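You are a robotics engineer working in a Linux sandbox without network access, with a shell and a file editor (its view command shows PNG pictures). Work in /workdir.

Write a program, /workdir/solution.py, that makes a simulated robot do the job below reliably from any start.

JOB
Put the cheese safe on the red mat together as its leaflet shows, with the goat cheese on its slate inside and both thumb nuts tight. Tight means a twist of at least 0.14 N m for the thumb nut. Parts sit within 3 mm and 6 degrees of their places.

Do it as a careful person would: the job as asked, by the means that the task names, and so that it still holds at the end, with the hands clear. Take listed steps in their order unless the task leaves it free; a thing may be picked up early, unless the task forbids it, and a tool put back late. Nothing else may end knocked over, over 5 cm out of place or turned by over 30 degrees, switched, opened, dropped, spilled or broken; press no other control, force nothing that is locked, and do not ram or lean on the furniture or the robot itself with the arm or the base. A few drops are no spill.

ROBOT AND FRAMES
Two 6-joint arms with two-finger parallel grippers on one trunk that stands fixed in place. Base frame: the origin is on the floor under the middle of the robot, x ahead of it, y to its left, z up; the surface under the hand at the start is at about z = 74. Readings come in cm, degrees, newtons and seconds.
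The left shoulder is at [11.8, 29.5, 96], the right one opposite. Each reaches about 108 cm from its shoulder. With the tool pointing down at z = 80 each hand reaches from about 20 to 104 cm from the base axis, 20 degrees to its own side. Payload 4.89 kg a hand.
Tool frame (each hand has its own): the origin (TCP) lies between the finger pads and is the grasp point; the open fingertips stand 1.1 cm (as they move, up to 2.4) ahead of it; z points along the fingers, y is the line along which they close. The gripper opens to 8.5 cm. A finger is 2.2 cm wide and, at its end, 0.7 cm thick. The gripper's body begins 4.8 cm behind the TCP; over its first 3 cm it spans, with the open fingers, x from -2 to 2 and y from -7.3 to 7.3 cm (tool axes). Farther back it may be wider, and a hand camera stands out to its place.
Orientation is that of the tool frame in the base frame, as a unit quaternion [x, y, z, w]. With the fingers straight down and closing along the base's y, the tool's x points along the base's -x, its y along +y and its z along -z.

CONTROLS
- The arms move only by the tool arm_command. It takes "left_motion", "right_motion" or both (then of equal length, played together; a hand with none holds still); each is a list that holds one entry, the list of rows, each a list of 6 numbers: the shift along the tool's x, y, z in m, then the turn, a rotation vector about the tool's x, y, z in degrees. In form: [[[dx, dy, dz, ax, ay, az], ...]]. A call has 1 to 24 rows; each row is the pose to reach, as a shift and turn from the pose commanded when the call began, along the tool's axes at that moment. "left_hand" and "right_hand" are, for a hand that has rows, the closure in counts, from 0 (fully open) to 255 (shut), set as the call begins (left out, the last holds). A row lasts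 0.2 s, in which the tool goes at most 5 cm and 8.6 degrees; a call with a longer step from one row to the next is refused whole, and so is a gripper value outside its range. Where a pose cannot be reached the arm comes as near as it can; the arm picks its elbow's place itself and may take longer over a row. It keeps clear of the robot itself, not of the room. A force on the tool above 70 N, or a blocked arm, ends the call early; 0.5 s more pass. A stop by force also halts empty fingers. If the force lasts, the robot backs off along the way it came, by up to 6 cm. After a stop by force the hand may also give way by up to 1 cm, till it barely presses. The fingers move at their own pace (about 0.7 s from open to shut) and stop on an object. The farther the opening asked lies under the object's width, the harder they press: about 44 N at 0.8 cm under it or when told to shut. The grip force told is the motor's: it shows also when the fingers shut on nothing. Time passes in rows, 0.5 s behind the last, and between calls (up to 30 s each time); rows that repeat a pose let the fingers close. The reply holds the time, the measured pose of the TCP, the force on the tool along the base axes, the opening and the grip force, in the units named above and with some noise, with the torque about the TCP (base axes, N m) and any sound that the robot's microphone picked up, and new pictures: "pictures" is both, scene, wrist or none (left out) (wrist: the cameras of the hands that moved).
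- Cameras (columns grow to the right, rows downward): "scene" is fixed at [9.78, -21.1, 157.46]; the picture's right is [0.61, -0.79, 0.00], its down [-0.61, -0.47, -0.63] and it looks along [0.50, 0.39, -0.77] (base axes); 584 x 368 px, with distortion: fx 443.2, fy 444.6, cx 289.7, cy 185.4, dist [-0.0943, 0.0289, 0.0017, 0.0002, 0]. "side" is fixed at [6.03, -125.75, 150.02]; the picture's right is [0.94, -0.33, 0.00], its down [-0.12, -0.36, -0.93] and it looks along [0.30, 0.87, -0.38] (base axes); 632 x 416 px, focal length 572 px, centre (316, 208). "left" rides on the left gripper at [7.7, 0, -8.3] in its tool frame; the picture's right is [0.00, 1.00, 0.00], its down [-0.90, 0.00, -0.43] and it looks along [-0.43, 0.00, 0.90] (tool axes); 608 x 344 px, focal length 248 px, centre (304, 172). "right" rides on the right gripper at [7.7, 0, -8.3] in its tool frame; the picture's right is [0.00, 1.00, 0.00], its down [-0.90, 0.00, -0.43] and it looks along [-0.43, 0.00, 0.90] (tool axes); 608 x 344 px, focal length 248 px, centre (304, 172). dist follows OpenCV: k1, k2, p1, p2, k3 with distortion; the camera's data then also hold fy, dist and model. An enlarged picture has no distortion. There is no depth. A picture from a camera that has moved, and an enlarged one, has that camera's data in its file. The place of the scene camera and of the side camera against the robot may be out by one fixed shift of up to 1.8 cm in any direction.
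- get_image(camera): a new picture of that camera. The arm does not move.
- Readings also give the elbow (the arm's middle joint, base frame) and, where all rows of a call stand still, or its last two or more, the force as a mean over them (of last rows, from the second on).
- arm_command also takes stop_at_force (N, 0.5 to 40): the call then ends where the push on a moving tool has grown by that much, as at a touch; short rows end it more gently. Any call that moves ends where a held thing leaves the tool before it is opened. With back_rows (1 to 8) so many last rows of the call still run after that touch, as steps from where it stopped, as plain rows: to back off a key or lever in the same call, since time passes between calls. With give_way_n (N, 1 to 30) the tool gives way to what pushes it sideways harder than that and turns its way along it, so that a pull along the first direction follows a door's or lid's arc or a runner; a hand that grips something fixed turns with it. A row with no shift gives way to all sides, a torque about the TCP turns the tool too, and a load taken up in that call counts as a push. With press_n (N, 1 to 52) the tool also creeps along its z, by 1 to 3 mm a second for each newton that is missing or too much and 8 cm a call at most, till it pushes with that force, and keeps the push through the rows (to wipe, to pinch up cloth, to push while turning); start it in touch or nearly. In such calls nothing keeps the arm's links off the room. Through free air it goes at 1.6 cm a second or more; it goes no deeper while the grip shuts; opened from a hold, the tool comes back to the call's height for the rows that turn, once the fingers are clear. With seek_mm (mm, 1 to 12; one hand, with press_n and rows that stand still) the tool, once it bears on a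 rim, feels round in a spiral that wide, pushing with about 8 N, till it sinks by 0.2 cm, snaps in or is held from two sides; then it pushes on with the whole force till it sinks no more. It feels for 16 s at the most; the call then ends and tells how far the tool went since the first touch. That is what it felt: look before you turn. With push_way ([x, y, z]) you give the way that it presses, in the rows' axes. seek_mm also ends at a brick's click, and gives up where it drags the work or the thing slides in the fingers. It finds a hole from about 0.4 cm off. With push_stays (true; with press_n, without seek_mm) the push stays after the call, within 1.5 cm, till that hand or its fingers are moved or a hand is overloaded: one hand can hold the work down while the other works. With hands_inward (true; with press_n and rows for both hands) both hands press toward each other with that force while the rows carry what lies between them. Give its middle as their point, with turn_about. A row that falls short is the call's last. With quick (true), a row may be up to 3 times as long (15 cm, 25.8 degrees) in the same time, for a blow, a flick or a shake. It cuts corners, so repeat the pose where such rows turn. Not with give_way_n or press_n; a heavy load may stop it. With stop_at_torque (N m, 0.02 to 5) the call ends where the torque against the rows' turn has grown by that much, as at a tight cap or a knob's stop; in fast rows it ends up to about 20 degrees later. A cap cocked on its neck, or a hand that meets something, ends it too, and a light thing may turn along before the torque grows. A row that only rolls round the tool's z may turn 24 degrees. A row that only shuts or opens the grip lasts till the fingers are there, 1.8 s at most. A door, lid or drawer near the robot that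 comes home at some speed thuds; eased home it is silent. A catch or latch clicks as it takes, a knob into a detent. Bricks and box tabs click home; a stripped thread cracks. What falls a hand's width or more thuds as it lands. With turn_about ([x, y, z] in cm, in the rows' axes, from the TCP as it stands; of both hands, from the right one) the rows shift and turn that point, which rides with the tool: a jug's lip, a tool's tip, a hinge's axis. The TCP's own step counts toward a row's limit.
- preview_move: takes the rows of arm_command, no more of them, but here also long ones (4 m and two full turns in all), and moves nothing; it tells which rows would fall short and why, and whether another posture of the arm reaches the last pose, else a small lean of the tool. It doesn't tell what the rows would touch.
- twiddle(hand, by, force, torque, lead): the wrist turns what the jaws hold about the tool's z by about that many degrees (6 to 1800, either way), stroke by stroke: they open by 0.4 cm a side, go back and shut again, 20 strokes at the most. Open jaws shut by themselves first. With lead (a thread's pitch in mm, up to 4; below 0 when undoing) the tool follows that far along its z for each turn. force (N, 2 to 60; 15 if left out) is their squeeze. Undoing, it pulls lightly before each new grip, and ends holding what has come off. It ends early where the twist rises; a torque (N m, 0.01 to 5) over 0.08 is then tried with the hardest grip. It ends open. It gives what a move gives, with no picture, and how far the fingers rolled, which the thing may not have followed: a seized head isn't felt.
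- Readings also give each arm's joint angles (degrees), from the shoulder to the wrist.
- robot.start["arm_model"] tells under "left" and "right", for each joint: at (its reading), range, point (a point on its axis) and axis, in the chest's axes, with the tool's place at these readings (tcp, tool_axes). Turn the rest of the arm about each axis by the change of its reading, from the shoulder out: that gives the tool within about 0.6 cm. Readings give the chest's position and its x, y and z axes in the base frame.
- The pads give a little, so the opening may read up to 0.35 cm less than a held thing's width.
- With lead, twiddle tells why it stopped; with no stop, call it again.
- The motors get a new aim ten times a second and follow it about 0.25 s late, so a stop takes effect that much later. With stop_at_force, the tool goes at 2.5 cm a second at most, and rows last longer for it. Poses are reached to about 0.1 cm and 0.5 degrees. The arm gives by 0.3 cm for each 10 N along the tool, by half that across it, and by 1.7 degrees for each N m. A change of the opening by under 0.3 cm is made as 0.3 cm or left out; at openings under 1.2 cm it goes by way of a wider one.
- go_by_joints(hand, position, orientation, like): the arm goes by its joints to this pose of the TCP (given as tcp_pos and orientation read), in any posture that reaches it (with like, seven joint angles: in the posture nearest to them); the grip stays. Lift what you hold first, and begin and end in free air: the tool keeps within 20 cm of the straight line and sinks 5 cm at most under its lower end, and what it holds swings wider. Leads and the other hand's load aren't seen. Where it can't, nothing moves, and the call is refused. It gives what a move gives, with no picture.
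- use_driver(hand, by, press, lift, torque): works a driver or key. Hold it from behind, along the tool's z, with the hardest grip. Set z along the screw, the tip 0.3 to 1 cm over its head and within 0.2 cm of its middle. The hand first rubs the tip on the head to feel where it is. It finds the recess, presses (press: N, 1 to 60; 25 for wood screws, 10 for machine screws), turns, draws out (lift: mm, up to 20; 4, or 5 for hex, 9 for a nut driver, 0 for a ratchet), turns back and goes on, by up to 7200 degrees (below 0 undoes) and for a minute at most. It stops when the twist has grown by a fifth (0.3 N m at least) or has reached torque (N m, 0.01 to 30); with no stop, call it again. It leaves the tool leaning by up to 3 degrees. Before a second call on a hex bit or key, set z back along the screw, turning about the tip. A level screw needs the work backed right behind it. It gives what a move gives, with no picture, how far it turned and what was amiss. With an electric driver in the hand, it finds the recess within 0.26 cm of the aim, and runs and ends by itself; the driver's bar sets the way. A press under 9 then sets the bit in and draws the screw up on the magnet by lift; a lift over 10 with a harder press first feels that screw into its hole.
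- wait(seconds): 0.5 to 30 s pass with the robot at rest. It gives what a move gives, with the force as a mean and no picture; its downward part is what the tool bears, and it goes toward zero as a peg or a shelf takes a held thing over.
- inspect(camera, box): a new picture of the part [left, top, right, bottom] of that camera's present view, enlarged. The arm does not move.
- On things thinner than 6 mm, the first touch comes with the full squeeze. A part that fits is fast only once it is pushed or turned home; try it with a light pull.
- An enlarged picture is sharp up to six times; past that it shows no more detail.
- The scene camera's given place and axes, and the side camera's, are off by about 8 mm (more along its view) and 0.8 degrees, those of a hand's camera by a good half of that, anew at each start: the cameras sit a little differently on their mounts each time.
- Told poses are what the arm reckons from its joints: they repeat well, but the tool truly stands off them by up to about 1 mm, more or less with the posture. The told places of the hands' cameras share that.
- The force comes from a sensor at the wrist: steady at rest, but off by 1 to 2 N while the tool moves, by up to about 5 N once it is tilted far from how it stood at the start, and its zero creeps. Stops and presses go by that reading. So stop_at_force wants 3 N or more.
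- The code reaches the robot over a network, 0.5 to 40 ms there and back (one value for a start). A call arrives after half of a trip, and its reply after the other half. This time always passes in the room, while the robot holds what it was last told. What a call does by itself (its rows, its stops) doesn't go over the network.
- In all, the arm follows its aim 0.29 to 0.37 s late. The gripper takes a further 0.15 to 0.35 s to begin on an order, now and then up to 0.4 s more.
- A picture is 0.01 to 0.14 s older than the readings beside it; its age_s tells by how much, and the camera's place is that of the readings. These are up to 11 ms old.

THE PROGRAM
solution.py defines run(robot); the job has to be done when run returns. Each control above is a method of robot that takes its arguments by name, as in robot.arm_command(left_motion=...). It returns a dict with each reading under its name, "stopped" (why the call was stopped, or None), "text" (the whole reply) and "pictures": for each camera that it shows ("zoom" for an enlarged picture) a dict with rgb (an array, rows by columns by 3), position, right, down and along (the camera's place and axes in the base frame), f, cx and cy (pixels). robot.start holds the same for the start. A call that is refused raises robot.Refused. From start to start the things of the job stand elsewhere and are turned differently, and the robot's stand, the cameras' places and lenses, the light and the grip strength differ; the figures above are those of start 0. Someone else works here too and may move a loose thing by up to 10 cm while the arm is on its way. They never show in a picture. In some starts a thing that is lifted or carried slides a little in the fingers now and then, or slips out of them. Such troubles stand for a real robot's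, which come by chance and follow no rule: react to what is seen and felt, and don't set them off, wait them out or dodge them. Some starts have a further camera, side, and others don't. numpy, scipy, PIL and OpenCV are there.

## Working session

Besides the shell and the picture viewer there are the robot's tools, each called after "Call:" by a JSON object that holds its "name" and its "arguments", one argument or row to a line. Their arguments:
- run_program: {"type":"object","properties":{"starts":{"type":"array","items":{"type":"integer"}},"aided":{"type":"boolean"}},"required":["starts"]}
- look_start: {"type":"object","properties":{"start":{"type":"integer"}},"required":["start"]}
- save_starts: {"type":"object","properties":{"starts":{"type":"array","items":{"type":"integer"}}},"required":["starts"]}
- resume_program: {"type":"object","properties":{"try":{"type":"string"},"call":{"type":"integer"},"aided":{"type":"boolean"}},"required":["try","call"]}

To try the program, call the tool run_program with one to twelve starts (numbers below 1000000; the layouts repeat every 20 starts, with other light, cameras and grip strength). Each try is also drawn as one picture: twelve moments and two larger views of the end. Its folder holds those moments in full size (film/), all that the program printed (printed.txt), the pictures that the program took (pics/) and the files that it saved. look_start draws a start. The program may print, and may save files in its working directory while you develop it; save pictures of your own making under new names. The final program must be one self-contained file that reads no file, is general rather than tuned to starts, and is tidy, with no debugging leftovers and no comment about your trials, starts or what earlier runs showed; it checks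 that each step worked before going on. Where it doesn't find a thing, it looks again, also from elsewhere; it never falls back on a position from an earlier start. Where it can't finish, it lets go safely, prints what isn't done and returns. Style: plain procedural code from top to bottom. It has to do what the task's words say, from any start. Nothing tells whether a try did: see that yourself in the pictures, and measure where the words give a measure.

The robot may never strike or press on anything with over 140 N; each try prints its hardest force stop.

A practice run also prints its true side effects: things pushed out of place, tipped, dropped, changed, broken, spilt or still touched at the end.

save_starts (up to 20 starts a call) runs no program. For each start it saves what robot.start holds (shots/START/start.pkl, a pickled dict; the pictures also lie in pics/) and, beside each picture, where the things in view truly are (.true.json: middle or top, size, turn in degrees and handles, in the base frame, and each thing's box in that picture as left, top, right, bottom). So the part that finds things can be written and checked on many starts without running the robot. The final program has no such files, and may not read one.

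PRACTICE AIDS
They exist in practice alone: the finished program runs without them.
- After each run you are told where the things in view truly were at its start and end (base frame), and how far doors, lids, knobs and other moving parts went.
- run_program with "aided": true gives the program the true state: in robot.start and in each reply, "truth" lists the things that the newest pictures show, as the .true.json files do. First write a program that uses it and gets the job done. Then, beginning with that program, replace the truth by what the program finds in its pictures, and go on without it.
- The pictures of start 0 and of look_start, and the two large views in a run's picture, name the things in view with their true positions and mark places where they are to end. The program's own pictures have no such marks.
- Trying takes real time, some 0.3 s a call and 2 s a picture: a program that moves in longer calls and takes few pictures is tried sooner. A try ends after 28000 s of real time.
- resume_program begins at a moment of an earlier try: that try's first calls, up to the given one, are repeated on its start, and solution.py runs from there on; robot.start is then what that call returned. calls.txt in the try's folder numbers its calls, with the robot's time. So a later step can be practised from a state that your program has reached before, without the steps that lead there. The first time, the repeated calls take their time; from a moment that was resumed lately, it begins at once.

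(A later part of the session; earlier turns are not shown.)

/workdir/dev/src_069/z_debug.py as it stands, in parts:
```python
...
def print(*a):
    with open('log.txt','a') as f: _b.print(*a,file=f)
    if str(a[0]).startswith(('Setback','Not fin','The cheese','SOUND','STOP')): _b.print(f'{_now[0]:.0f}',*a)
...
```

Call:
{"name": "run_program", "arguments": {
  "starts": [91,92,93,94,95,97,98,99,120,121,129,136]
}}

```text
start 91: the program ran to its end; ended at 1222 s after 487 calls; force stops 0; side effects: none; picture: runs/069_start91/film.png
truly, at the start (base frame, cm): cheese safe frame middle [72.3, 2.8, 79.7], turned -100.0 degrees; cheese slate middle [85.5, -22.3, 74.6], turned -55.0 degrees; goat cheese box middle [85.3, 6.9, 75.4], turned 34.0 degrees; gauze panel middle [73.0, 22.3, 78.7], turned -81.0 degrees; gauze panel middle [77.1, 22.9, 78.7], turned -81.0 degrees; gauze panel middle [81.3, 23.6, 78.7], turned -81.0 degrees; gauze panel middle [85.4, 24.3, 78.7], turned -81.0 degrees; cheese safe roof middle [53.0, -10.1, 75.6], turned 74.0 degrees; thumb nut middle [48.4, 15.3, 74.8], turned -87.0 degrees; thumb nut middle [56.4, 7.2, 74.8], turned 156.0 degrees; small valve middle [66.0, 40.0, 77.7], turned -125.0 degrees; control knob middle [66.0, 33.7, 74.9], turned -30.0 degrees; small valve middle [72.0, 40.0, 77.7], turned -40.0 degrees; short valve holder middle [69.0, 40.0, 74.8], turned -90.0 degrees; control knob middle [72.5, 33.7, 74.9], turned -130.0 degrees; panel holder middle [79.2, 23.3, 74.8], turned -81.0 degrees
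truly, at the end (base frame, cm): cheese safe frame middle [72.2, 2.8, 79.7], turned -101.0 degrees; cheese slate middle [72.2, 2.8, 75.4], turned -11.0 degrees; goat cheese box middle [72.2, 2.9, 77.5], turned 73.0 degrees; gauze panel middle [71.3, -2.3, 79.4], turned -11.0 degrees; gauze panel middle [73.2, 7.9, 79.4], turned -11.0 degrees; gauze panel middle [77.4, 1.9, 79.4], turned -101.0 degrees; gauze panel middle [67.1, 3.8, 79.4], turned -101.0 degrees; cheese safe roof middle [72.2, 2.8, 85.4], turned 79.0 degrees; thumb nut middle [76.5, -3.5, 85.5], turned -143.0 degrees; thumb nut middle [67.9, 9.1, 85.5], turned 150.0 degrees; small valve middle [66.0, 40.0, 77.7], turned -125.0 degrees; grinding ring middle [67.0, -55.0, 74.9], turned -90.0 degrees; control knob middle [66.0, 33.7, 74.9], turned -30.0 degrees; grinding cone middle [67.0, -35.0, 74.9], turned -90.0 degrees; short valve holder middle [69.0, 40.0, 74.8], turned -90.0 degrees
1217 The cheese safe is together and both thumb nuts are tight.

start 92: the program ran to its end; ended at 1296 s after 487 calls; force stops 0; side effects: none; picture: runs/069_start92/film.png
truly, at the start (base frame, cm): cheese safe frame middle [58.4, 0.4, 79.7], turned -82.0 degrees; cheese slate middle [67.9, -28.0, 74.6], turned -102.0 degrees; goat cheese box middle [64.6, -14.6, 75.4], turned 71.0 degrees; gauze panel middle [53.1, 18.2, 78.7], turned -98.0 degrees; gauze panel middle [57.3, 17.6, 78.7], turned -98.0 degrees; gauze panel middle [61.4, 17.0, 78.7], turned -98.0 degrees; gauze panel middle [65.6, 16.4, 78.7], turned -98.0 degrees; cheese safe roof middle [45.2, -17.3, 75.6], turned 52.0 degrees; thumb nut middle [72.3, 19.8, 74.8], turned 126.0 degrees; thumb nut middle [73.9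, -2.9, 74.8], turned 102.0 degrees; small valve middle [56.0, 35.0, 77.7], turned -125.0 degrees; small valve middle [62.0, 35.0, 77.7], turned -40.0 degrees; control knob middle [56.0, 28.7, 74.9], turned -30.0 degrees; control knob middle [62.5, 28.7, 74.9], turned -130.0 degrees; short valve holder middle [59.0, 35.0, 74.8], turned -90.0 degrees; transformer cover middle [73.0, 33.5, 76.3], turned -90.0 degrees
truly, at the end (base frame, cm): cheese safe frame middle [58.1, 0.5, 79.7], turned -85.0 degrees; cheese slate middle [58.1, 0.5, 75.4], turned 5.0 degrees; goat cheese box middle [58.0, 0.4, 77.5], turned 67.0 degrees; gauze panel middle [58.5, -4.8, 79.4], turned 5.0 degrees; gauze panel middle [57.7, 5.7, 79.4], turned 5.0 degrees; gauze panel middle [63.3, 0.9, 79.4], turned -86.0 degrees; gauze panel middle [52.8, 0.1, 79.4], turned -86.0 degrees; cheese safe roof middle [58.1, 0.5, 85.4], turned 5.0 degrees; thumb nut middle [63.9, -4.5, 85.5], turned 135.0 degrees; thumb nut middle [52.3, 5.4, 85.5], turned -32.0 degrees; small valve middle [56.0, 35.0, 77.7], turned -125.0 degrees; grinding cone middle [57.0, -40.0, 74.9], turned -90.0 degrees; grinding ring middle [57.0, -60.0, 74.9], turned -90.0 degrees; grinder spindle middle [62.0, -50.0, 80.7], turned -90.0 degrees; valve amplifier middle [62.5, 50.0, 78.3], turned -90.0 degrees; small valve middle [62.0, 35.0, 77.7], turned -40.0 degrees
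1291 The cheese safe is together and both thumb nuts are tight.

start 93: the program ran to its end; ended at 1293 s after 499 calls; force stops 0; side effects: none; picture: runs/069_start93/film.png
truly, at the start (base frame, cm): cheese safe frame middle [60.9, 4.8, 79.7], turned -92.0 degrees; cheese slate middle [72.1, -20.9, 74.6], turned -33.0 degrees; goat cheese box middle [48.3, -27.3, 75.4], turned 15.0 degrees; gauze panel middle [44.8, 20.9, 78.7], turned -99.0 degrees; gauze panel middle [49.0, 20.2, 78.7], turned -99.0 degrees; gauze panel middle [53.1, 19.6, 78.7], turned -99.0 degrees; gauze panel middle [57.3, 19.0, 78.7], turned -99.0 degrees; cheese safe roof middle [39.1, -12.4, 75.6], turned 153.0 degrees; thumb nut middle [66.7, -12.2, 74.8], turned -109.0 degrees; thumb nut middle [38.0, 16.4, 74.8], turned -13.0 degrees; panel holder middle [51.1, 19.9, 74.8], turned -99.0 degrees; control knob middle [57.5, 33.7, 74.9], turned -130.0 degrees; small valve middle [57.0, 40.0, 77.7], turned -40.0 degrees; control knob middle [51.0, 33.7, 74.9], turned -30.0 degrees; small valve middle [51.0, 40.0, 77.7], turned -125.0 degrees; transformer cover middle [68.0, 38.5, 76.3], turned -90.0 degrees
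truly, at the end (base frame, cm): cheese safe frame middle [60.8, 4.5, 79.7], turned -92.0 degrees; cheese slate middle [60.7, 4.5, 75.4], turned -2.0 degrees; goat cheese box middle [60.8, 4.4, 77.5], turned 12.0 degrees; gauze panel middle [60.6, -0.8, 79.4], turned -2.0 degrees; gauze panel middle [55.5, 4.7, 79.4], turned -93.0 degrees; gauze panel middle [60.9, 9.7, 79.4], turned -2.0 degrees; gauze panel middle [66.0, 4.3, 79.4], turned -93.0 degrees; cheese safe roof middle [60.7, 4.5, 85.4], turned 177.0 degrees; thumb nut middle [65.9, -1.1, 85.5], turned -134.0 degrees; thumb nut middle [55.6, 10.1, 85.5], turned -19.0 degrees; small valve middle [51.0, 40.0, 77.7], turned -125.0 degrees; grinding ring middle [52.0, -55.0, 74.9], turned -90.0 degrees; small valve middle [57.0, 40.0, 77.7], turned -40.0 degrees; grinder spindle middle [57.0, -45.0, 80.7], turned -90.0 degrees; valve amplifier middle [57.5, 55.0, 78.3], turned -90.0 degrees; short valve holder middle [54.0, 40.0, 74.8], turned -90.0 degrees
152 Setback: the slate is not where it seemed to be
1288 The cheese safe is together and both thumb nuts are tight.

start 94: the program ran to its end; ended at 1212 s after 471 calls; force stops 0; side effects: none; picture: runs/069_start94/film.png
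truly, at the start (base frame, cm): cheese safe frame middle [59.0, -7.1, 79.7], turned -90.0 degrees; cheese slate middle [70.5, -27.0, 74.6], turned 151.0 degrees; goat cheese box middle [42.4, -21.4, 75.4], turned -119.0 degrees; gauze panel middle [56.8, 7.5, 78.7], turned -89.0 degrees; gauze panel middle [61.0, 7.5, 78.7], turned -89.0 degrees; gauze panel middle [65.2, 7.6, 78.7], turned -89.0 degrees; gauze panel middle [69.4, 7.6, 78.7], turned -89.0 degrees; cheese safe roof middle [57.4, -23.7, 75.6], turned -93.0 degrees; thumb nut middle [73.0, -7.2, 74.8], turned 46.0 degrees; thumb nut middle [46.7, -5.2, 74.8], turned -76.0 degrees; grinder body middle [64.0, -43.5, 78.3], turned -90.0 degrees; transformer cover middle [68.0, 28.5, 76.3], turned -90.0 degrees; small valve middle [57.0, 30.0, 77.7], turned -40.0 degrees; control knob middle [57.5, 23.7, 74.9], turned -130.0 degrees; small valve middle [51.0, 30.0, 77.7], turned -125.0 degrees; grinder spring middle [54.0, -38.5, 75.0], turned -90.0 degrees
truly, at the end (base frame, cm): cheese safe frame middle [59.1, -7.1, 79.7], turned -90.0 degrees; cheese slate middle [59.1, -7.1, 75.4], turned 180.0 degrees; goat cheese box middle [59.1, -7.1, 77.5], turned -130.0 degrees; gauze panel middle [59.0, -12.4, 79.4], turned 180.0 degrees; gauze panel middle [53.8, -7.0, 79.4], turned -91.0 degrees; gauze panel middle [64.3, -7.2, 79.4], turned -91.0 degrees; gauze panel middle [59.1, -1.8, 79.4], turned 0.0 degrees; cheese safe roof middle [59.1, -7.1, 85.4], turned -91.0 degrees; thumb nut middle [64.4, -12.5, 85.5], turned -88.0 degrees; thumb nut middle [53.7, -1.6, 85.5], turned -112.0 degrees; grinding cone middle [52.0, -45.0, 74.9], turned -90.0 degrees; valve amplifier middle [57.5, 45.0, 78.3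], turned -90.0 degrees; small valve middle [51.0, 30.0, 77.7], turned -125.0 degrees; grinder spring middle [54.0, -38.5, 75.0], turned -90.0 degrees; grinder spindle middle [57.0, -55.0, 80.7], turned -90.0 degrees; grinder body middle [64.0, -43.5, 78.3], turned -90.0 degrees
1207 The cheese safe is together and both thumb nuts are tight.

start 95: the program ran to its end; ended at 1190 s after 464 calls; force stops 0; side effects: none; picture: runs/069_start95/film.png
truly, at the start (base frame, cm): cheese safe frame middle [56.5, 4.8, 79.7], turned -98.0 degrees; cheese slate middle [70.9, 16.0, 74.6], turned 29.0 degrees; goat cheese box middle [69.0, 4.8, 75.4], turned 104.0 degrees; gauze panel middle [44.9, 21.7, 78.7], turned -79.0 degrees; gauze panel middle [49.0, 22.5, 78.7], turned -79.0 degrees; gauze panel middle [53.1, 23.3, 78.7], turned -79.0 degrees; gauze panel middle [57.3, 24.1, 78.7], turned -79.0 degrees; cheese safe roof middle [39.0, -12.8, 75.6], turned -103.0 degrees; thumb nut middle [71.4, -6.8, 74.8], turned 177.0 degrees; thumb nut middle [60.1, -7.4, 74.8], turned 144.0 degrees; grinder body middle [64.0, -33.5, 78.3], turned -90.0 degrees; grinder spring middle [54.0, -28.5, 75.0], turned -90.0 degrees; grinding cone middle [52.0, -35.0, 74.9], turned -90.0 degrees; transformer cover middle [68.0, 38.5, 76.3], turned -90.0 degrees; small valve middle [57.0, 40.0, 77.7], turned -40.0 degrees; small valve middle [51.0, 40.0, 77.7], turned -125.0 degrees
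truly, at the end (base frame, cm): cheese safe frame middle [56.5, 4.9, 79.7], turned -99.0 degrees; cheese slate middle [56.5, 4.8, 75.4], turned 81.0 degrees; goat cheese box middle [56.5, 4.8, 77.5], turned 85.0 degrees; gauze panel middle [55.7, -0.3, 79.4], turned -9.0 degrees; gauze panel middle [61.7, 4.1, 79.4], turned -99.0 degrees; gauze panel middle [57.3, 10.1, 79.4], turned -9.0 degrees; gauze panel middle [51.3, 5.7, 79.4], turned -99.0 degrees; cheese safe roof middle [56.5, 4.8, 85.4], turned -99.0 degrees; thumb nut middle [61.0, -1.3, 85.5], turned 138.0 degrees; thumb nut middle [52.0, 11.0, 85.5], turned 99.0 degrees; small valve middle [51.0, 40.0, 77.7], turned -125.0 degrees; grinding ring middle [52.0, -55.0, 74.9], turned -90.0 degrees; small valve middle [57.0, 40.0, 77.7], turned -40.0 degrees; grinder spindle middle [57.0, -45.0, 80.7], turned -90.0 degrees; valve amplifier middle [57.5, 55.0, 78.3], turned -90.0 degrees; short valve holder middle [54.0, 40.0, 74.8], turned -90.0 degrees
1186 The cheese safe is together and both thumb nuts are tight.

start 97: the program ran to its end; ended at 1210 s after 462 calls; force stops 0; side effects: none; picture: runs/069_start97/film.png
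truly, at the start (base frame, cm): cheese safe frame middle [64.4, 5.7, 79.7], turned -80.0 degrees; cheese slate middle [60.4, -20.4, 74.6], turned 86.0 degrees; goat cheese box middle [75.6, -6.4, 75.4], turned 17.0 degrees; gauze panel middle [50.2, 21.0, 78.7], turned -88.0 degrees; gauze panel middle [54.4, 21.1, 78.7], turned -88.0 degrees; gauze panel middle [58.6, 21.3, 78.7], turned -88.0 degrees; gauze panel middle [62.8, 21.4, 78.7], turned -88.0 degrees; cheese safe roof middle [45.2, -0.8, 75.6], turned 29.0 degrees; thumb nut middle [76.4, 5.0, 74.8], turned -16.0 degrees; thumb nut middle [70.1, 17.1, 74.8], turned 36.0 degrees; small valve middle [62.0, 40.0, 77.7], turned -40.0 degrees; small valve middle [56.0, 40.0, 77.7], turned -125.0 degrees; transformer cover middle [73.0, 38.5, 76.3], turned -90.0 degrees; short valve holder middle [59.0, 40.0, 74.8], turned -90.0 degrees; control knob middle [62.5, 33.7, 74.9], turned -130.0 degrees; control knob middle [56.0, 33.7, 74.9], turned -30.0 degrees
truly, at the end (base frame, cm): cheese safe frame middle [64.3, 5.7, 79.7], turned -81.0 degrees; cheese slate middle [64.3, 5.7, 75.4], turned 99.0 degrees; goat cheese box middle [64.3, 5.7, 77.5], turned 26.0 degrees; gauze panel middle [63.5, 10.9, 79.4], turned 9.0 degrees; gauze panel middle [65.1, 0.5, 79.4], turned 9.0 degrees; gauze panel middle [69.4, 6.5, 79.4], turned -81.0 degrees; gauze panel middle [59.1, 5.0, 79.4], turned -81.0 degrees; cheese safe roof middle [64.3, 5.7, 85.4], turned 99.0 degrees; thumb nut middle [70.4, 1.2, 85.5], turned 147.0 degrees; thumb nut middle [58.1, 10.3, 85.5], turned 99.0 degrees; small valve middle [56.0, 40.0, 77.7], turned -125.0 degrees; grinding ring middle [57.0, -55.0, 74.9], turned -90.0 degrees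; small valve middle [62.0, 40.0, 77.7], turned -40.0 degrees; short valve holder middle [59.0, 40.0, 74.8], turned -90.0 degrees; grinder spindle middle [62.0, -45.0, 80.7], turned -90.0 degrees; control knob middle [56.0, 33.7, 74.9], turned -30.0 degrees
1206 The cheese safe is together and both thumb nuts are tight.

start 98: the program ran to its end; ended at 1198 s after 447 calls; force stops 0; side effects: none; picture: runs/069_start98/film.png
truly, at the start (base frame, cm): cheese safe frame middle [66.8, 4.3, 79.7], turned -92.0 degrees; cheese slate middle [78.6, 2.1, 74.6], turned 162.0 degrees; goat cheese box middle [60.6, -23.2, 75.4], turned -180.0 degrees; gauze panel middle [59.1, 18.6, 78.7], turned -90.0 degrees; gauze panel middle [63.3, 18.6, 78.7], turned -90.0 degrees; gauze panel middle [67.5, 18.6, 78.7], turned -90.0 degrees; gauze panel middle [71.7, 18.6, 78.7], turned -90.0 degrees; cheese safe roof middle [59.0, -11.8, 75.6], turned -90.0 degrees; thumb nut middle [70.0, -19.0, 74.8], turned 46.0 degrees; thumb nut middle [49.4, -13.9, 74.8], turned 154.0 degrees; small valve middle [56.0, 40.0, 77.7], turned -125.0 degrees; grinder spring middle [59.0, -28.5, 75.0], turned -90.0 degrees; small valve middle [62.0, 40.0, 77.7], turned -40.0 degrees; control knob middle [56.0, 33.7, 74.9], turned -30.0 degrees; control knob middle [62.5, 33.7, 74.9], turned -130.0 degrees; grinding cone middle [57.0, -35.0, 74.9], turned -90.0 degrees
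truly, at the end (base frame, cm): cheese safe frame middle [66.9, 4.4, 79.7], turned -96.0 degrees; cheese slate middle [66.9, 4.4, 75.4], turned 175.0 degrees; goat cheese box middle [66.9, 4.5, 77.5], turned 105.0 degrees; gauze panel middle [72.2, 3.9, 79.4], turned -96.0 degrees; gauze panel middle [61.8, 4.9, 79.4], turned -95.0 degrees; gauze panel middle [66.5, -0.8, 79.4], turned -5.0 degrees; gauze panel middle [67.5, 9.7, 79.4], turned -5.0 degrees; cheese safe roof middle [67.0, 4.4, 85.4], turned -95.0 degrees; thumb nut middle [71.8, -1.5, 85.5], turned 16.0 degrees; thumb nut middle [62.1, 10.3, 85.5], turned 173.0 degrees; small valve middle [56.0, 40.0, 77.7], turned -125.0 degrees; grinding ring middle [57.0, -55.0, 74.9], turned -90.0 degrees; small valve middle [62.0, 40.0, 77.7], turned -40.0 degrees; grinder spindle middle [62.0, -45.0, 80.7], turned -90.0 degrees; short valve holder middle [59.0, 40.0, 74.8], turned -90.0 degrees; grinding cone middle [57.0, -35.0, 74.9], turned -90.0 degrees
1193 The cheese safe is together and both thumb nuts are tight.

start 99: the program ran to its end; ended at 1616 s after 634 calls; force stops 0; side effects: none; picture: runs/069_start99/film.png
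truly, at the start (base frame, cm): cheese safe frame middle [71.0, 8.3, 79.7], turned -112.0 degrees; cheese slate middle [77.7, -12.6, 74.6], turned -176.0 degrees; goat cheese box middle [55.7, 8.4, 75.4], turned -171.0 degrees; gauze panel middle [68.3, 25.8, 78.7], turned -88.0 degrees; gauze panel middle [72.5, 25.9, 78.7], turned -88.0 degrees; gauze panel middle [76.7, 26.1, 78.7], turned -88.0 degrees; gauze panel middle [80.9, 26.3, 78.7], turned -88.0 degrees; cheese safe roof middle [57.1, -11.1, 75.6], turned 96.0 degrees; thumb nut middle [52.5, 23.3, 74.8], turned -75.0 degrees; thumb nut middle [63.0, 24.5, 74.8], turned -157.0 degrees; small valve middle [61.0, 45.0, 77.7], turned -125.0 degrees; small valve middle [67.0, 45.0, 77.7], turned -40.0 degrees; short valve holder middle [64.0, 45.0, 74.8], turned -90.0 degrees; grinder spring middle [64.0, -23.5, 75.0], turned -90.0 degrees; valve amplifier middle [67.5, 60.0, 78.3], turned -90.0 degrees; grinder body middle [74.0, -28.5, 78.3], turned -90.0 degrees
truly, at the end (base frame, cm): cheese safe frame middle [71.1, 8.4, 79.7], turned -112.0 degrees; cheese slate middle [71.1, 8.4, 75.4], turned -112.0 degrees; goat cheese box middle [71.1, 8.4, 77.5], turned -134.0 degrees; gauze panel middle [73.0, 13.3, 79.4], turned -22.0 degrees; gauze panel middle [75.9, 6.4, 79.4], turned 68.0 degrees; gauze panel middle [69.1, 3.6, 79.4], turned -22.0 degrees; gauze panel middle [66.2, 10.4, 79.4], turned 68.0 degrees; cheese safe roof middle [71.0, 8.4, 85.4], turned 68.0 degrees; thumb nut middle [68.1, 15.4, 85.5], turned 33.0 degrees; thumb nut middle [74.0, 1.4, 85.5], turned 172.0 degrees; small valve middle [61.0, 45.0, 77.7], turned -125.0 degrees; grinding ring middle [62.0, -50.0, 74.9], turned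 -90.0 degrees; control knob middle [61.0, 38.7, 74.9], turned -30.0 degrees; small valve middle [67.0, 45.0, 77.7], turned -40.0 degrees; short valve holder middle [64.0, 45.0, 74.8], turned -90.0 degrees; grinder spindle middle [67.0, -40.0, 80.7], turned -90.0 degrees
578 SOUND 578.4 thud
578 STOP 578.4 stopped in row 7 (left hand): the held thing left the tool; the commanded pose is now the measured one [57.22, -11.07, 93.86]
578 Setback: the roof slipped out of the fingers
734 STOP 733.8 stopped in row 5 (left hand): the held thing left the tool; the commanded pose is now the measured one [52.36, 23.35, 89.08]
734 Setback: the thumb nut slipped out of the fingers
1611 The cheese safe is together and both thumb nuts are tight.

start 120: the program ran to its end; ended at 1352 s after 528 calls; force stops 0; side effects: none; picture: runs/069_start120/film.png
truly, at the start (base frame, cm): cheese safe frame middle [59.1, 4.6, 79.7], turned -97.0 degrees; cheese slate middle [72.5, 7.5, 74.6], turned 19.0 degrees; goat cheese box middle [67.3, 25.4, 75.4], turned 100.0 degrees; gauze panel middle [42.4, 21.6, 78.7], turned -90.0 degrees; gauze panel middle [46.6, 21.6, 78.7], turned -90.0 degrees; gauze panel middle [50.8, 21.6, 78.7], turned -90.0 degrees; gauze panel middle [55.0, 21.6, 78.7], turned -90.0 degrees; cheese safe roof middle [39.5, -4.3, 75.6], turned -142.0 degrees; thumb nut middle [42.5, 10.0, 74.8], turned 132.0 degrees; thumb nut middle [71.2, -3.4, 74.8], turned 21.0 degrees; small valve middle [51.0, 40.0, 77.7], turned -125.0 degrees; small valve middle [57.0, 40.0, 77.7], turned -40.0 degrees; control knob middle [51.0, 33.7, 74.9], turned -30.0 degrees; short valve holder middle [54.0, 40.0, 74.8], turned -90.0 degrees; control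 knob middle [57.5, 33.7, 74.9], turned -130.0 degrees; valve amplifier middle [57.5, 55.0, 78.3], turned -90.0 degrees
truly, at the end (base frame, cm): cheese safe frame middle [58.9, 4.6, 79.7], turned -98.0 degrees; cheese slate middle [58.9, 4.6, 75.4], turned -8.0 degrees; goat cheese box middle [58.8, 4.6, 77.5], turned 123.0 degrees; gauze panel middle [53.7, 5.4, 79.4], turned -98.0 degrees; gauze panel middle [58.1, -0.6, 79.4], turned -8.0 degrees; gauze panel middle [64.1, 3.9, 79.4], turned -98.0 degrees; gauze panel middle [59.6, 9.8, 79.4], turned -8.0 degrees; cheese safe roof middle [58.9, 4.7, 85.4], turned -98.0 degrees; thumb nut middle [63.5, -1.5, 85.5], turned 72.0 degrees; thumb nut middle [54.3, 10.8, 85.5], turned -15.0 degrees; small valve middle [51.0, 40.0, 77.7], turned -125.0 degrees; grinding ring middle [52.0, -55.0, 74.9], turned -90.0 degrees; small valve middle [57.0, 40.0, 77.7], turned -40.0 degrees; grinder spindle middle [57.0, -45.0, 80.7], turned -90.0 degrees; valve amplifier middle [57.5, 55.0, 78.3], turned -90.0 degrees; short valve holder middle [54.0, 40.0, 74.8], turned -90.0 degrees
418 SOUND 417.7 thud
418 STOP 417.7 stopped in row 4 (left hand): the held thing left the tool; the commanded pose is now the measured one [46.57, 21.73, 97.56]
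418 Setback: the panel slipped out of the fingers
1347 The cheese safe is together and both thumb nuts are tight.

start 121: the program ran to its end; ended at 1188 s after 466 calls; force stops 0; side effects: none; picture: runs/069_start121/film.png
truly, at the start (base frame, cm): cheese safe frame middle [62.1, -2.0, 79.7], turned -85.0 degrees; cheese slate middle [67.4, -27.7, 74.6], turned -142.0 degrees; goat cheese box middle [70.2, -18.1, 75.4], turned -33.0 degrees; gauze panel middle [54.1, 16.2, 78.7], turned -104.0 degrees; gauze panel middle [58.2, 15.2, 78.7], turned -104.0 degrees; gauze panel middle [62.2, 14.2, 78.7], turned -104.0 degrees; gauze panel middle [66.3, 13.2, 78.7], turned -104.0 degrees; cheese safe roof middle [51.8, -19.0, 75.6], turned -160.0 degrees; thumb nut middle [63.3, -15.5, 74.8], turned -63.0 degrees; thumb nut middle [35.0, 7.0, 74.8], turned -9.0 degrees; grinder body middle [64.0, -38.5, 78.3], turned -90.0 degrees; grinder spring middle [54.0, -33.5, 75.0], turned -90.0 degrees; small valve middle [57.0, 35.0, 77.7], turned -40.0 degrees; transformer cover middle [68.0, 33.5, 76.3], turned -90.0 degrees; grinding cone middle [52.0, -40.0, 74.9], turned -90.0 degrees; small valve middle [51.0, 35.0, 77.7], turned -125.0 degrees
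truly, at the end (base frame, cm): cheese safe frame middle [62.0, -2.0, 79.7], turned -86.0 degrees; cheese slate middle [62.0, -2.0, 75.4], turned -176.0 degrees; goat cheese box middle [62.0, -2.0, 77.5], turned -38.0 degrees; gauze panel middle [56.7, -2.4, 79.4], turned 94.0 degrees; gauze panel middle [61.7, 3.2, 79.4], turned -177.0 degrees; gauze panel middle [67.2, -1.7, 79.4], turned 94.0 degrees; gauze panel middle [62.3, -7.3, 79.4], turned -176.0 degrees; cheese safe roof middle [62.0, -2.1, 85.4], turned -176.0 degrees; thumb nut middle [67.7, -7.1, 85.5], turned -131.0 degrees; thumb nut middle [56.3, 3.0, 85.5], turned 14.0 degrees; small valve middle [51.0, 35.0, 77.7], turned -125.0 degrees; grinding cone middle [52.0, -40.0, 74.9], turned -90.0 degrees; grinder spindle middle [57.0, -50.0, 80.7], turned -90.0 degrees; valve amplifier middle [57.5, 50.0, 78.3], turned -90.0 degrees; grinding ring middle [52.0, -60.0, 74.9], turned -90.0 degrees; small valve middle [57.0, 35.0, 77.7], turned -40.0 degrees
1183 The cheese safe is together and both thumb nuts are tight.

start 129: the program ran to its end; ended at 1218 s after 459 calls; force stops 0; side effects: none; picture: runs/069_start129/film.png
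truly, at the start (base frame, cm): cheese safe frame middle [57.1, 3.2, 79.7], turned -99.0 degrees; cheese slate middle [71.7, 7.8, 74.6], turned -144.0 degrees; goat cheese box middle [68.1, -10.2, 75.4], turned 3.0 degrees; gauze panel middle [56.9, 21.0, 78.7], turned -86.0 degrees; gauze panel middle [61.1, 21.3, 78.7], turned -86.0 degrees; gauze panel middle [65.3, 21.6, 78.7], turned -86.0 degrees; gauze panel middle [69.5, 22.0, 78.7], turned -86.0 degrees; cheese safe roof middle [38.0, -11.5, 75.6], turned -168.0 degrees; thumb nut middle [48.3, 17.0, 74.8], turned -1.0 degrees; thumb nut middle [62.6, -16.2, 74.8], turned -119.0 degrees; transformer cover middle [68.0, 38.5, 76.3], turned -90.0 degrees; small valve middle [57.0, 40.0, 77.7], turned -40.0 degrees; control knob middle [57.5, 33.7, 74.9], turned -130.0 degrees; small valve middle [51.0, 40.0, 77.7], turned -125.0 degrees; short valve holder middle [54.0, 40.0, 74.8], turned -90.0 degrees; grinder body middle [64.0, -33.5, 78.3], turned -90.0 degrees
truly, at the end (base frame, cm): cheese safe frame middle [57.1, 3.1, 79.7], turned -99.0 degrees; cheese slate middle [57.1, 3.2, 75.4], turned 170.0 degrees; goat cheese box middle [57.1, 3.1, 77.5], turned -6.0 degrees; gauze panel middle [51.9, 4.0, 79.4], turned -99.0 degrees; gauze panel middle [62.2, 2.3, 79.4], turned -100.0 degrees; gauze panel middle [56.2, -2.1, 79.4], turned -9.0 degrees; gauze panel middle [57.9, 8.3, 79.4], turned -9.0 degrees; cheese safe roof middle [57.1, 3.1, 85.4], turned -100.0 degrees; thumb nut middle [52.6, 9.3, 85.5], turned 1.0 degrees; thumb nut middle [61.5, -3.1, 85.5], turned -139.0 degrees; small valve middle [51.0, 40.0, 77.7], turned -125.0 degrees; grinding ring middle [52.0, -55.0, 74.9], turned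 -90.0 degrees; small valve middle [57.0, 40.0, 77.7], turned -40.0 degrees; grinder spindle middle [57.0, -45.0, 80.7], turned -90.0 degrees; valve amplifier middle [57.5, 55.0, 78.3], turned -90.0 degrees; short valve holder middle [54.0, 40.0, 74.8], turned -90.0 degrees
1213 The cheese safe is together and both thumb nuts are tight.

start 136: the program ran to its end; ended at 1407 s after 550 calls; force stops 0; side effects: none; picture: runs/069_start136/film.png
truly, at the start (base frame, cm): cheese safe frame middle [83.7, 1.4, 79.7], turned -2.0 degrees; cheese slate middle [79.1, -19.7, 74.6], turned 36.0 degrees; goat cheese box middle [83.5, -30.0, 75.4], turned -137.0 degrees; gauze panel middle [55.0, 10.3, 78.7], turned -85.0 degrees; gauze panel middle [59.2, 10.7, 78.7], turned -85.0 degrees; gauze panel middle [63.4, 11.1, 78.7], turned -85.0 degrees; gauze panel middle [67.5, 11.5, 78.7], turned -85.0 degrees; cheese safe roof middle [61.9, -17.5, 75.6], turned 48.0 degrees; thumb nut middle [74.4, 13.4, 74.8], turned -3.0 degrees; thumb nut middle [71.4, -2.3, 74.8], turned -89.0 degrees; small valve middle [66.0, 35.0, 77.7], turned -125.0 degrees; small valve middle [72.0, 35.0, 77.7], turned -40.0 degrees; control knob middle [66.0, 28.7, 74.9], turned -30.0 degrees; short valve holder middle [69.0, 35.0, 74.8], turned -90.0 degrees; control knob middle [72.5, 28.7, 74.9], turned -130.0 degrees; transformer cover middle [83.0, 33.5, 76.3], turned -90.0 degrees
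truly, at the end (base frame, cm): cheese safe frame middle [81.0, 3.8, 79.7], turned 1.0 degrees; cheese slate middle [80.9, 3.8, 75.4], turned 1.0 degrees; goat cheese box middle [81.0, 3.8, 77.5], turned -57.0 degrees; gauze panel middle [80.9, 9.0, 79.4], turned 1.0 degrees; gauze panel middle [81.0, -1.5, 79.4], turned -179.0 degrees; gauze panel middle [86.2, 3.9, 79.4], turned -89.0 degrees; gauze panel middle [75.7, 3.7, 79.4], turned -89.0 degrees; cheese safe roof middle [80.9, 3.8, 85.4], turned 91.0 degrees; thumb nut middle [86.3, 9.3, 85.5], turned 25.0 degrees; thumb nut middle [75.6, -1.7, 85.5], turned -133.0 degrees; small valve middle [66.0, 35.0, 77.7], turned -125.0 degrees; grinding cone middle [67.0, -40.0, 74.9], turned -90.0 degrees; grinding ring middle [67.0, -60.0, 74.9], turned -90.0 degrees
305 Setback: the cheese is not where it seemed to be
1402 The cheese safe is together and both thumb nuts are tight.
```

```bash
cd /workdir; cat > dev/p4.py <<'E'
import glob,sys,numpy as np
for run in('066','068','069'):
    n=m=0
    for f in glob.glob(f'runs/{run}_*/log.txt'):
        L=open(f).read().split('\n')
        for i,l in enumerate(L):
            if l.startswith('in hand') and ' panel ' in L[i-1] and ' frame ' in L[i+1] and L[i+2].startswith('lowered'):
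                n+=1; m+=L[i+2].startswith('lowered False') or L[i+3].startswith('lowered False')
    print(run,'panel tries',n,'misses',m)
E
python dev/p4.py; grep -h "^twiddle {'by': 200" runs/06[89]_*/log.txt | cut -c1-90 | sed 's/ [0-9.]* [0-9]* \[.*//' | sort | uniq -c; grep -h "over stud" runs/069_*/log.txt | wc -l; python dev/final.py /tmp/final.py; grep -n "print" /tmp/final.py; sed -n '/^# -* surveying/,/^# -* taking up/p' /tmp/final.py
```

```text
066 panel tries 61 misses 13
068 panel tries 76 misses 27
069 panel tries 53 misses 5
      1 twiddle {'by': 200, 'torque': 0.18} the twist at the wrist rose to the torque asked for 42
      2 twiddle {'by': 200, 'torque': 0.2} None
     17 twiddle {'by': 200, 'torque': 0.2} the twist at the wrist rose to the torque asked for 0.0
     11 twiddle {'by': 200, 'torque': 0.2} the twist at the wrist rose to the torque asked for 1.0
      1 twiddle {'by': 200, 'torque': 0.2} the twist at the wrist rose to the torque asked for 160
      4 twiddle {'by': 200, 'torque': 0.2} the twist at the wrist rose to the torque asked for 7.0
      9 twiddle {'by': 200, 'torque': 0.2} the twist at the wrist rose to the torque asked for 8.0
      5 twiddle {'by': 200, 'torque': 0.2} the twist at the wrist rose to the torque asked for 9.0
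26
1489 lines
1468:            print('Setback:', setback)
1484:        print('The cheese safe is together and both thumb nuts are tight.')
1487:        print(f'Not finished: {reason}. Still to be fitted: {undone}.')
# ---------------------------------------------------------------- surveying

def frame_model(fitted):
    """The part by which the frame is best seen once these parts are on it, and its seat."""
    return next(((part, seat) for part, seat in fitted if part is ROOF), (FRAME, np.eye(4)))


def built(job, but=None, more=()):
    """The frame and what is on it, as blinds."""
    return [(job.frame @ seat, part.solids) for part, seat in [(FRAME, np.eye(4)), *job.done, *more] if part is not but]


def loose_blinds(job, but=None):
    return [(pose, part.solids) for part, pose in job.loose if part is not but]


def gaps_to(frame, points):
    """How far the points lie outside the frame's base, seen from above."""
    return abs(apply(inv(frame), points)[:, :2]).max(axis=1) - BASE[1, 0]


def photograph_table(job):
    """Pictures of the whole table from both hands, each time from other places."""
    sway, views = (0, 0, 1, -1)[job.surveys % 4], []
    job.surveys += 1
    for hand in job.hands:
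        park(hand)
    for hand in job.hands:
        for x in (50, 66, 82):
            target = x - 5 * abs(sway), (17 + 7 * sway) * hand.side - 3, TABLE
            travel(hand, within_reach(hand, eye_pose(target, 41, 20 * sway, 12)))
            views.append(look(hand))
        hand.white = np.median([table_white(view) for view in views[-3:]], axis=0)
        park(hand)
    return views


def loose_places(job, views, part):
    """Where loose parts of this kind seem to be, the likeliest first. A nut on a stud never counts as loose."""
    places, taken = [], [job.frame @ seat for other, seat in (STEPS if part is NUT else job.done) if other is part]
    for foot in part.feet:
        for score, pose in likely_places(views, part, TABLE + foot, built(job)):
            if (gaps_to(job.frame, [pose[:3, 3]])[0] < 0) == (foot > 0.5):
                known = any(other is part and apart(pose, place) < 1 for other, place in job.loose or ())
                places.append((score * 1.5 ** known * 0.7 ** sum(apart(pose, m) < 1.5 for m in job.misses), pose))
    found = []
    for score, pose in sorted(places, key=lambda place: -place[0]):
        if score > 0.08 and all(apart(pose, other) > 2 for other in taken + found):
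            found.append(pose)
    return found


def survey(job):
    """Finds the frame, the parts that are still loose, and whatever else stands on the table."""
    follow_frame(job, choose_hand(job, job.frame))
    views, loose, places = photograph_table(job), [], {}
    for part in (SLATE, CHEESE, PANEL, ROOF, NUT):
        count = sum(other is part for other, _ in STEPS[len(job.done):])
        places[part.name] = loose_places(job, views, part)[:5] if count else []
        loose += [(part, pose) for pose in places[part.name][:count]]
    near, far = table_ends(views)
    job.loose, job.clutter, job.clearing = loose, clutter(views, near, far), clearing(views)
    job.holder = [(pose, HOLDER.solids) for _, pose in likely_places(views, HOLDER, TABLE, built(job))
                  if apart(pose, job.frame) > 9][:1]
    job.nut_spots = places[NUT.name]
    job.panel_spots = blue_spots(views, built(job) + loose_blinds(job, but=PANEL), far) + places[PANEL.name][:4]


# ---------------------------------------------------------------- the frame and the cameras

def calibrate(job, hand):
    """Finds how the hand's camera sits on its mount, by looking at the frame from all round. Gives the views."""
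    matches, heading = [], arm_plane(hand, job.frame @ DOWN)[0]
    for index, roll in enumerate(np.linspace(-140, 140, 7)):
        distance, slant = ((25, 25.5), (33, 12))[index % 2]
        tool = within_reach(hand, eye_pose(job.frame[:3, 3] + (0, 0, 6), distance, heading + roll, slant))
        (move if index else travel)(hand, tool)
        view = look(hand, outline(FRAME, job.frame, 1.5))
        starts = [seek(view, FRAME, shift(z=z) @ job.frame, 2.5, 6, step=0.25) for z in (-1.2, -0.4, 0.4, 1.2)]
        _, share, found = max((fit([view], FRAME, start, (1, 1, 1, 0.5, 0.5, 8)) for start in starts),
                              key=lambda result: result[1])
        matches += found if share > 0.7 else []
        if index > len(matches) + 1:
            raise Setback('the frame is not where it seemed to be')
    values, guess = np.zeros(12), at_height(job.frame, TABLE)
    for span in (1, 0.3, 0.1, 0.06):
        values = solve(matches, lambda v: np.concatenate(
            [edge_errors(m, m.view.told @ from_vector(v[6:]), guess @ from_vector(v[:6])) for m in matches]),
            values, (2, 2, 0.05, 0.1, 0.1, 10) + (0.5,) * 6, span)
    job.frame, hand.mount = guess @ from_vector(values[:6]), from_vector(values[6:])
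    hand.table = job.frame[2, 3]
    for match in matches:
        match.view.pose = match.view.told @ hand.mount
    park(hand)
    return [match.view for match in matches]


def turn_to_studs(job, views):
    """Turns the frame's axes to suit STEPS: brass studs on the first diagonal, and the dowel (-, +) the far one."""
    yellowness = np.zeros(4)
    for view, (index, (x, y)) in product(views, enumerate(CORNERS)):
        pin = apply(inv(view.pose) @ job.frame, [[(x, y, z) for z in np.linspace(10.3, 11.3, 6)]])
        _, green, blue = sample(view.image, project(view.lens, pin))[0].T + 10
        yellowness[index] += np.median(np.log(green / blue))
    first = int(yellowness[1::2].sum() > yellowness[::2].sum())
    job.frame = max((job.frame @ turn(z=quarter) for quarter in QUARTERS[first::2]),
                    key=lambda pose: apply(pose, (-POST, POST, 0))[0])


def find_frame(job):
    places = likely_places(photograph_table(job), FRAME, TABLE)
    if not places:
        raise Setback('the frame is not to be seen')
    job.frame = max(places, key=lambda place: place[0] * 0.5 ** sum(apart(place[1], m) < 2 for m in job.misses))[1]
    job.misses.append(job.frame)
    for hand in job.hands:
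        views = calibrate(job, hand)
    job.misses.clear()
    turn_to_studs(job, views)


def measure_frame(job, hand, views, more=(), far=False):
    """Renews the frame's pose as this hand sees it. Tells whether the frame was recognised."""
    model, seat = frame_model([*job.done, *more])
    blinds = built(job, model, more) + ([(views[0].tool @ hand.grip, hand.part.solids)] if hand.part else [])
    guess = at_height(upright(job.frame), hand.table) @ seat
    if far:
        guess = seek(views[0], model, guess, 12, 44, blinds, 0.3)
    pose, share = locate(views, model, guess, 0.8, 3, (1, 1, 0.03, 0.06, 0.06, 8), blinds)
    found = share > (0.7 if far else 0.58)
    if found:
        job.frame = pose @ inv(seat)
    return found


def follow_frame(job, hand):
    """Looks whether the frame has been shifted or turned, and takes note of it."""
    heading = arm_plane(hand, job.frame @ DOWN)[0]
    for roll, distance in ((0, 33), (70, 36), (-70, 40)):
        travel(hand, within_reach(hand, eye_pose(job.frame[:3, 3] + (0, 0, 6), distance, heading + roll, 12)))
        views = [look(hand)]
        if measure_frame(job, hand, views) or measure_frame(job, hand, views, far=True):
            return


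# ---------------------------------------------------------------- gripping

def grip_of(part, yaw=0, lean=0):
    """The tool's pose on the part. It leans about the line along which the fingers close."""
    return shift(z=part.tips + tips_ahead(part.width)) @ turn(z=yaw) @ turn(y=lean) @ DOWN


def points_in(blinds):
    return np.vstack([apply(pose, list(product(*(np.linspace(a, b, int((b - a) / 0.7) + 2) for a, b in zip(*limits)))))
                      for pose, boxes in blinds for limits in boxes])


def clearance(tool, opening, obstacles):
    """The least gap between the obstacles and the hand as it comes in along its axis; below zero if it hits them."""
    boxes, points = hand_boxes(opening), apply(inv(tool), obstacles)
    points = points[(norm(points[:, :2], axis=1) < 14) & (points[:, 2] < 6), None]
    beside = np.maximum(boxes[:, 0, :2] - points[..., :2], points[..., :2] - boxes[:, 1, :2]).max(axis=2)
    return np.maximum(beside, points[..., 2] - boxes[:, 1, 2]).min(initial=3.0)


def failed_tries(job, tool):
    return sum(apart(tool, miss) < 1.5 and norm(to_vector(inv(miss) @ tool)[3:]) < 25 for miss in job.misses)


def choose_grip(job, hand, part, pose, lean, others):
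    """The tool's pose on the part that keeps the hand clearest of other things and lets its camera see the part."""
    beyond = norm(job.clutter[:, :2] - pose[:2, 3], axis=1) > part.width / 2 + 0.8
    obstacles = np.vstack([job.clutter[beyond], points_in(others + job.holder)])

    def merit(grip):
        tool = pose @ grip
        roll = abs(wrist_roll(hand, tool))
        view = SimpleNamespace(lens=hand.lens, image=hand.lens['rgb'], pose=shift(z=4) @ tool @ CAMERA, blinds=others)
        return (min(clearance(tool, part.gape, obstacles), 2.0) + in_sight(view, apply(pose, part.edges[:, 0])).mean()
                - 0.6 * (roll / 150) ** 3 - 100 * (roll > 160) - 1.5 * failed_tries(job, tool))

    grip = max((grip_of(part, yaw, lean) for yaw in range(0, 360, part.period or 10)), key=merit)
    if part is NUT and clearance(pose @ grip, part.gape, obstacles) < -0.2:
        raise Setback('there is no room for the hand over the thumb nut')
    return grip


def reach_to(hand, place):
    return spare_reach(hand, shift(*place[:2, 3], TRAVEL_HEIGHT) @ DOWN)


def choose_hand(job, *places):
    """The hand that reaches these places best. The other one makes way."""
    hand = max(job.hands, key=lambda h: min(reach_to(h, place) for place in places))
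    for other in job.hands:
        if other is not hand:
            park(other)
    return hand


def choose_hold(job, hand, part, seat):
    """The part's turn on its seat and the hand's lean on it: none, unless the arm is too short for a far panel."""
    def merit(hold):
        turned, lean = hold
        tool = shift(z=10) @ job.frame @ turned @ grip_of(part, 0, lean)
        return 500 * min(spare_reach(hand, tool), 0.9) - 20 * abs(lean) - abs(wrist_roll(hand, tool))

    return max(product([seat @ turn(z=yaw) for yaw in range(0, 360, part.period or 90)],
                       range(-32, 33, 4) if part is PANEL else [0]), key=merit)


def reach_for(job, hand, part, pose, lean=0, height_slack=0.08):
    """Brings the open fingers down round the part, measuring it on the way."""
    others = [(place, boxes) for place, boxes in built(job) + loose_blinds(job)
              if boxes is not part.solids or apart(place, pose) > 1]
    grip = choose_grip(job, hand, part, pose, lean, others)
    job.misses.append(pose @ grip)
    pose = shift(z=hand.table - TABLE) @ pose
    set_fingers(hand, part.gape)
    for height in (min(12.0, 95 - (pose @ grip)[2, 3]), part.top - part.tips + 1.0):
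        travel(hand, within_reach(hand, shift(z=height) @ pose @ grip))
        pose, share = locate([look(hand, outline(part, pose, 1.5))], part, pose, 1.2, 6,
                             (1, 1, height_slack, 1, 1, 8), others)
        pose = upright(pose)
        if share < 0.6:
            raise Setback(f'the {part.name} is not where it seemed to be')
    goal = pose @ grip
    settle(hand, shift(z=height) @ goal, [(1, 0, 2), (-1, 0, 2)], 0.06)
    if not lower(hand, goal[2, 3], 0.4) and hand.tool[2, 3] > goal[2, 3] + 0.25:
        raise Setback(f'the hand met something on its way down to the {part.name}')
    job.misses.pop()


def close_on(hand, part, grip, width, gape):
    set_fingers(hand, part.width - part.squeeze)
    if abs(hand.opening - width) > 0.2:
        set_fingers(hand, gape)
        raise Setback(f'the fingers did not close on the {part.name}')
    hand.part, hand.grip = part, inv(grip)
    hand.source = hand.tool @ hand.grip


def fetch(job, part, seat):
    """Picks up a loose part. Gives the hand and the part's seat. One that lies on the frame is taken first."""
    loose = [item for item in job.loose if item[0] is part]
    if not loose:
        raise Setback(f'no {part.name} is to be seen')
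    _, pose = item = min(loose, key=lambda item: item[1][2, 3] < TABLE + 0.7)
    job.loose = [other for other in job.loose if other is not item]
    hand = choose_hand(job, pose, job.frame @ seat)
    seat, lean = choose_hold(job, hand, part, seat)
    reach_for(job, hand, part, pose, lean)
    close_on(hand, part, grip_of(part, 0, lean), part.width, part.gape)
    rise(hand)
    return hand, seat


def measure_grip(job, hand, views, slide=0.3):
    """Renews the part's pose in the fingers. It may swing or slide down, never up; the roof may turn on its knob."""
    tool, on_knob = views[0].tool, hand.part is ROOF
    guess = tool @ hand.grip
    for slack in (slide, 0.005):
        results = [locate(views, hand.part, guess, 6 * slack, 8, (0.4, 0.04, slack, 0.3, 4, 6 if on_knob else 0.3),
                          built(job), axis) for axis in ((1, 2) if on_knob else (1,))]
        pose, share = max(results, key=lambda result: result[1])
        if (inv(guess) @ pose)[2, 3] < 0.03:
            break
    if share < 0.6:
        raise Setback(f'the {hand.part.name} is askew in the fingers')
    hand.grip = inv(tool) @ pose


def release(hand):
    """Lets go in two stages, so that the fingers still guide the part as it settles."""
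    part, hand.part = hand.part, None
    set_fingers(hand, max(part.width, hand.opening) + 0.35)
    set_fingers(hand, part.gape)


def put_back(hand):
    """Sets what the hand holds down where it was picked up."""
    goal = hand.source @ inv(hand.grip)
    travel(hand, shift(z=4) @ goal)
    for aside in (0, 0.15, -0.15, 0):
        settle(hand, shift(z=2) @ goal @ shift(y=aside), outline(hand.part, hand.grip)[::2], 0.06)
        lower(hand, goal[2, 3] - 0.3, 0.2)
        if hand.tool[2, 3] < goal[2, 3] + 0.3:
            break
    release(hand)
    rise(hand)


# ---------------------------------------------------------------- taking up panels and nuts that have fallen
```

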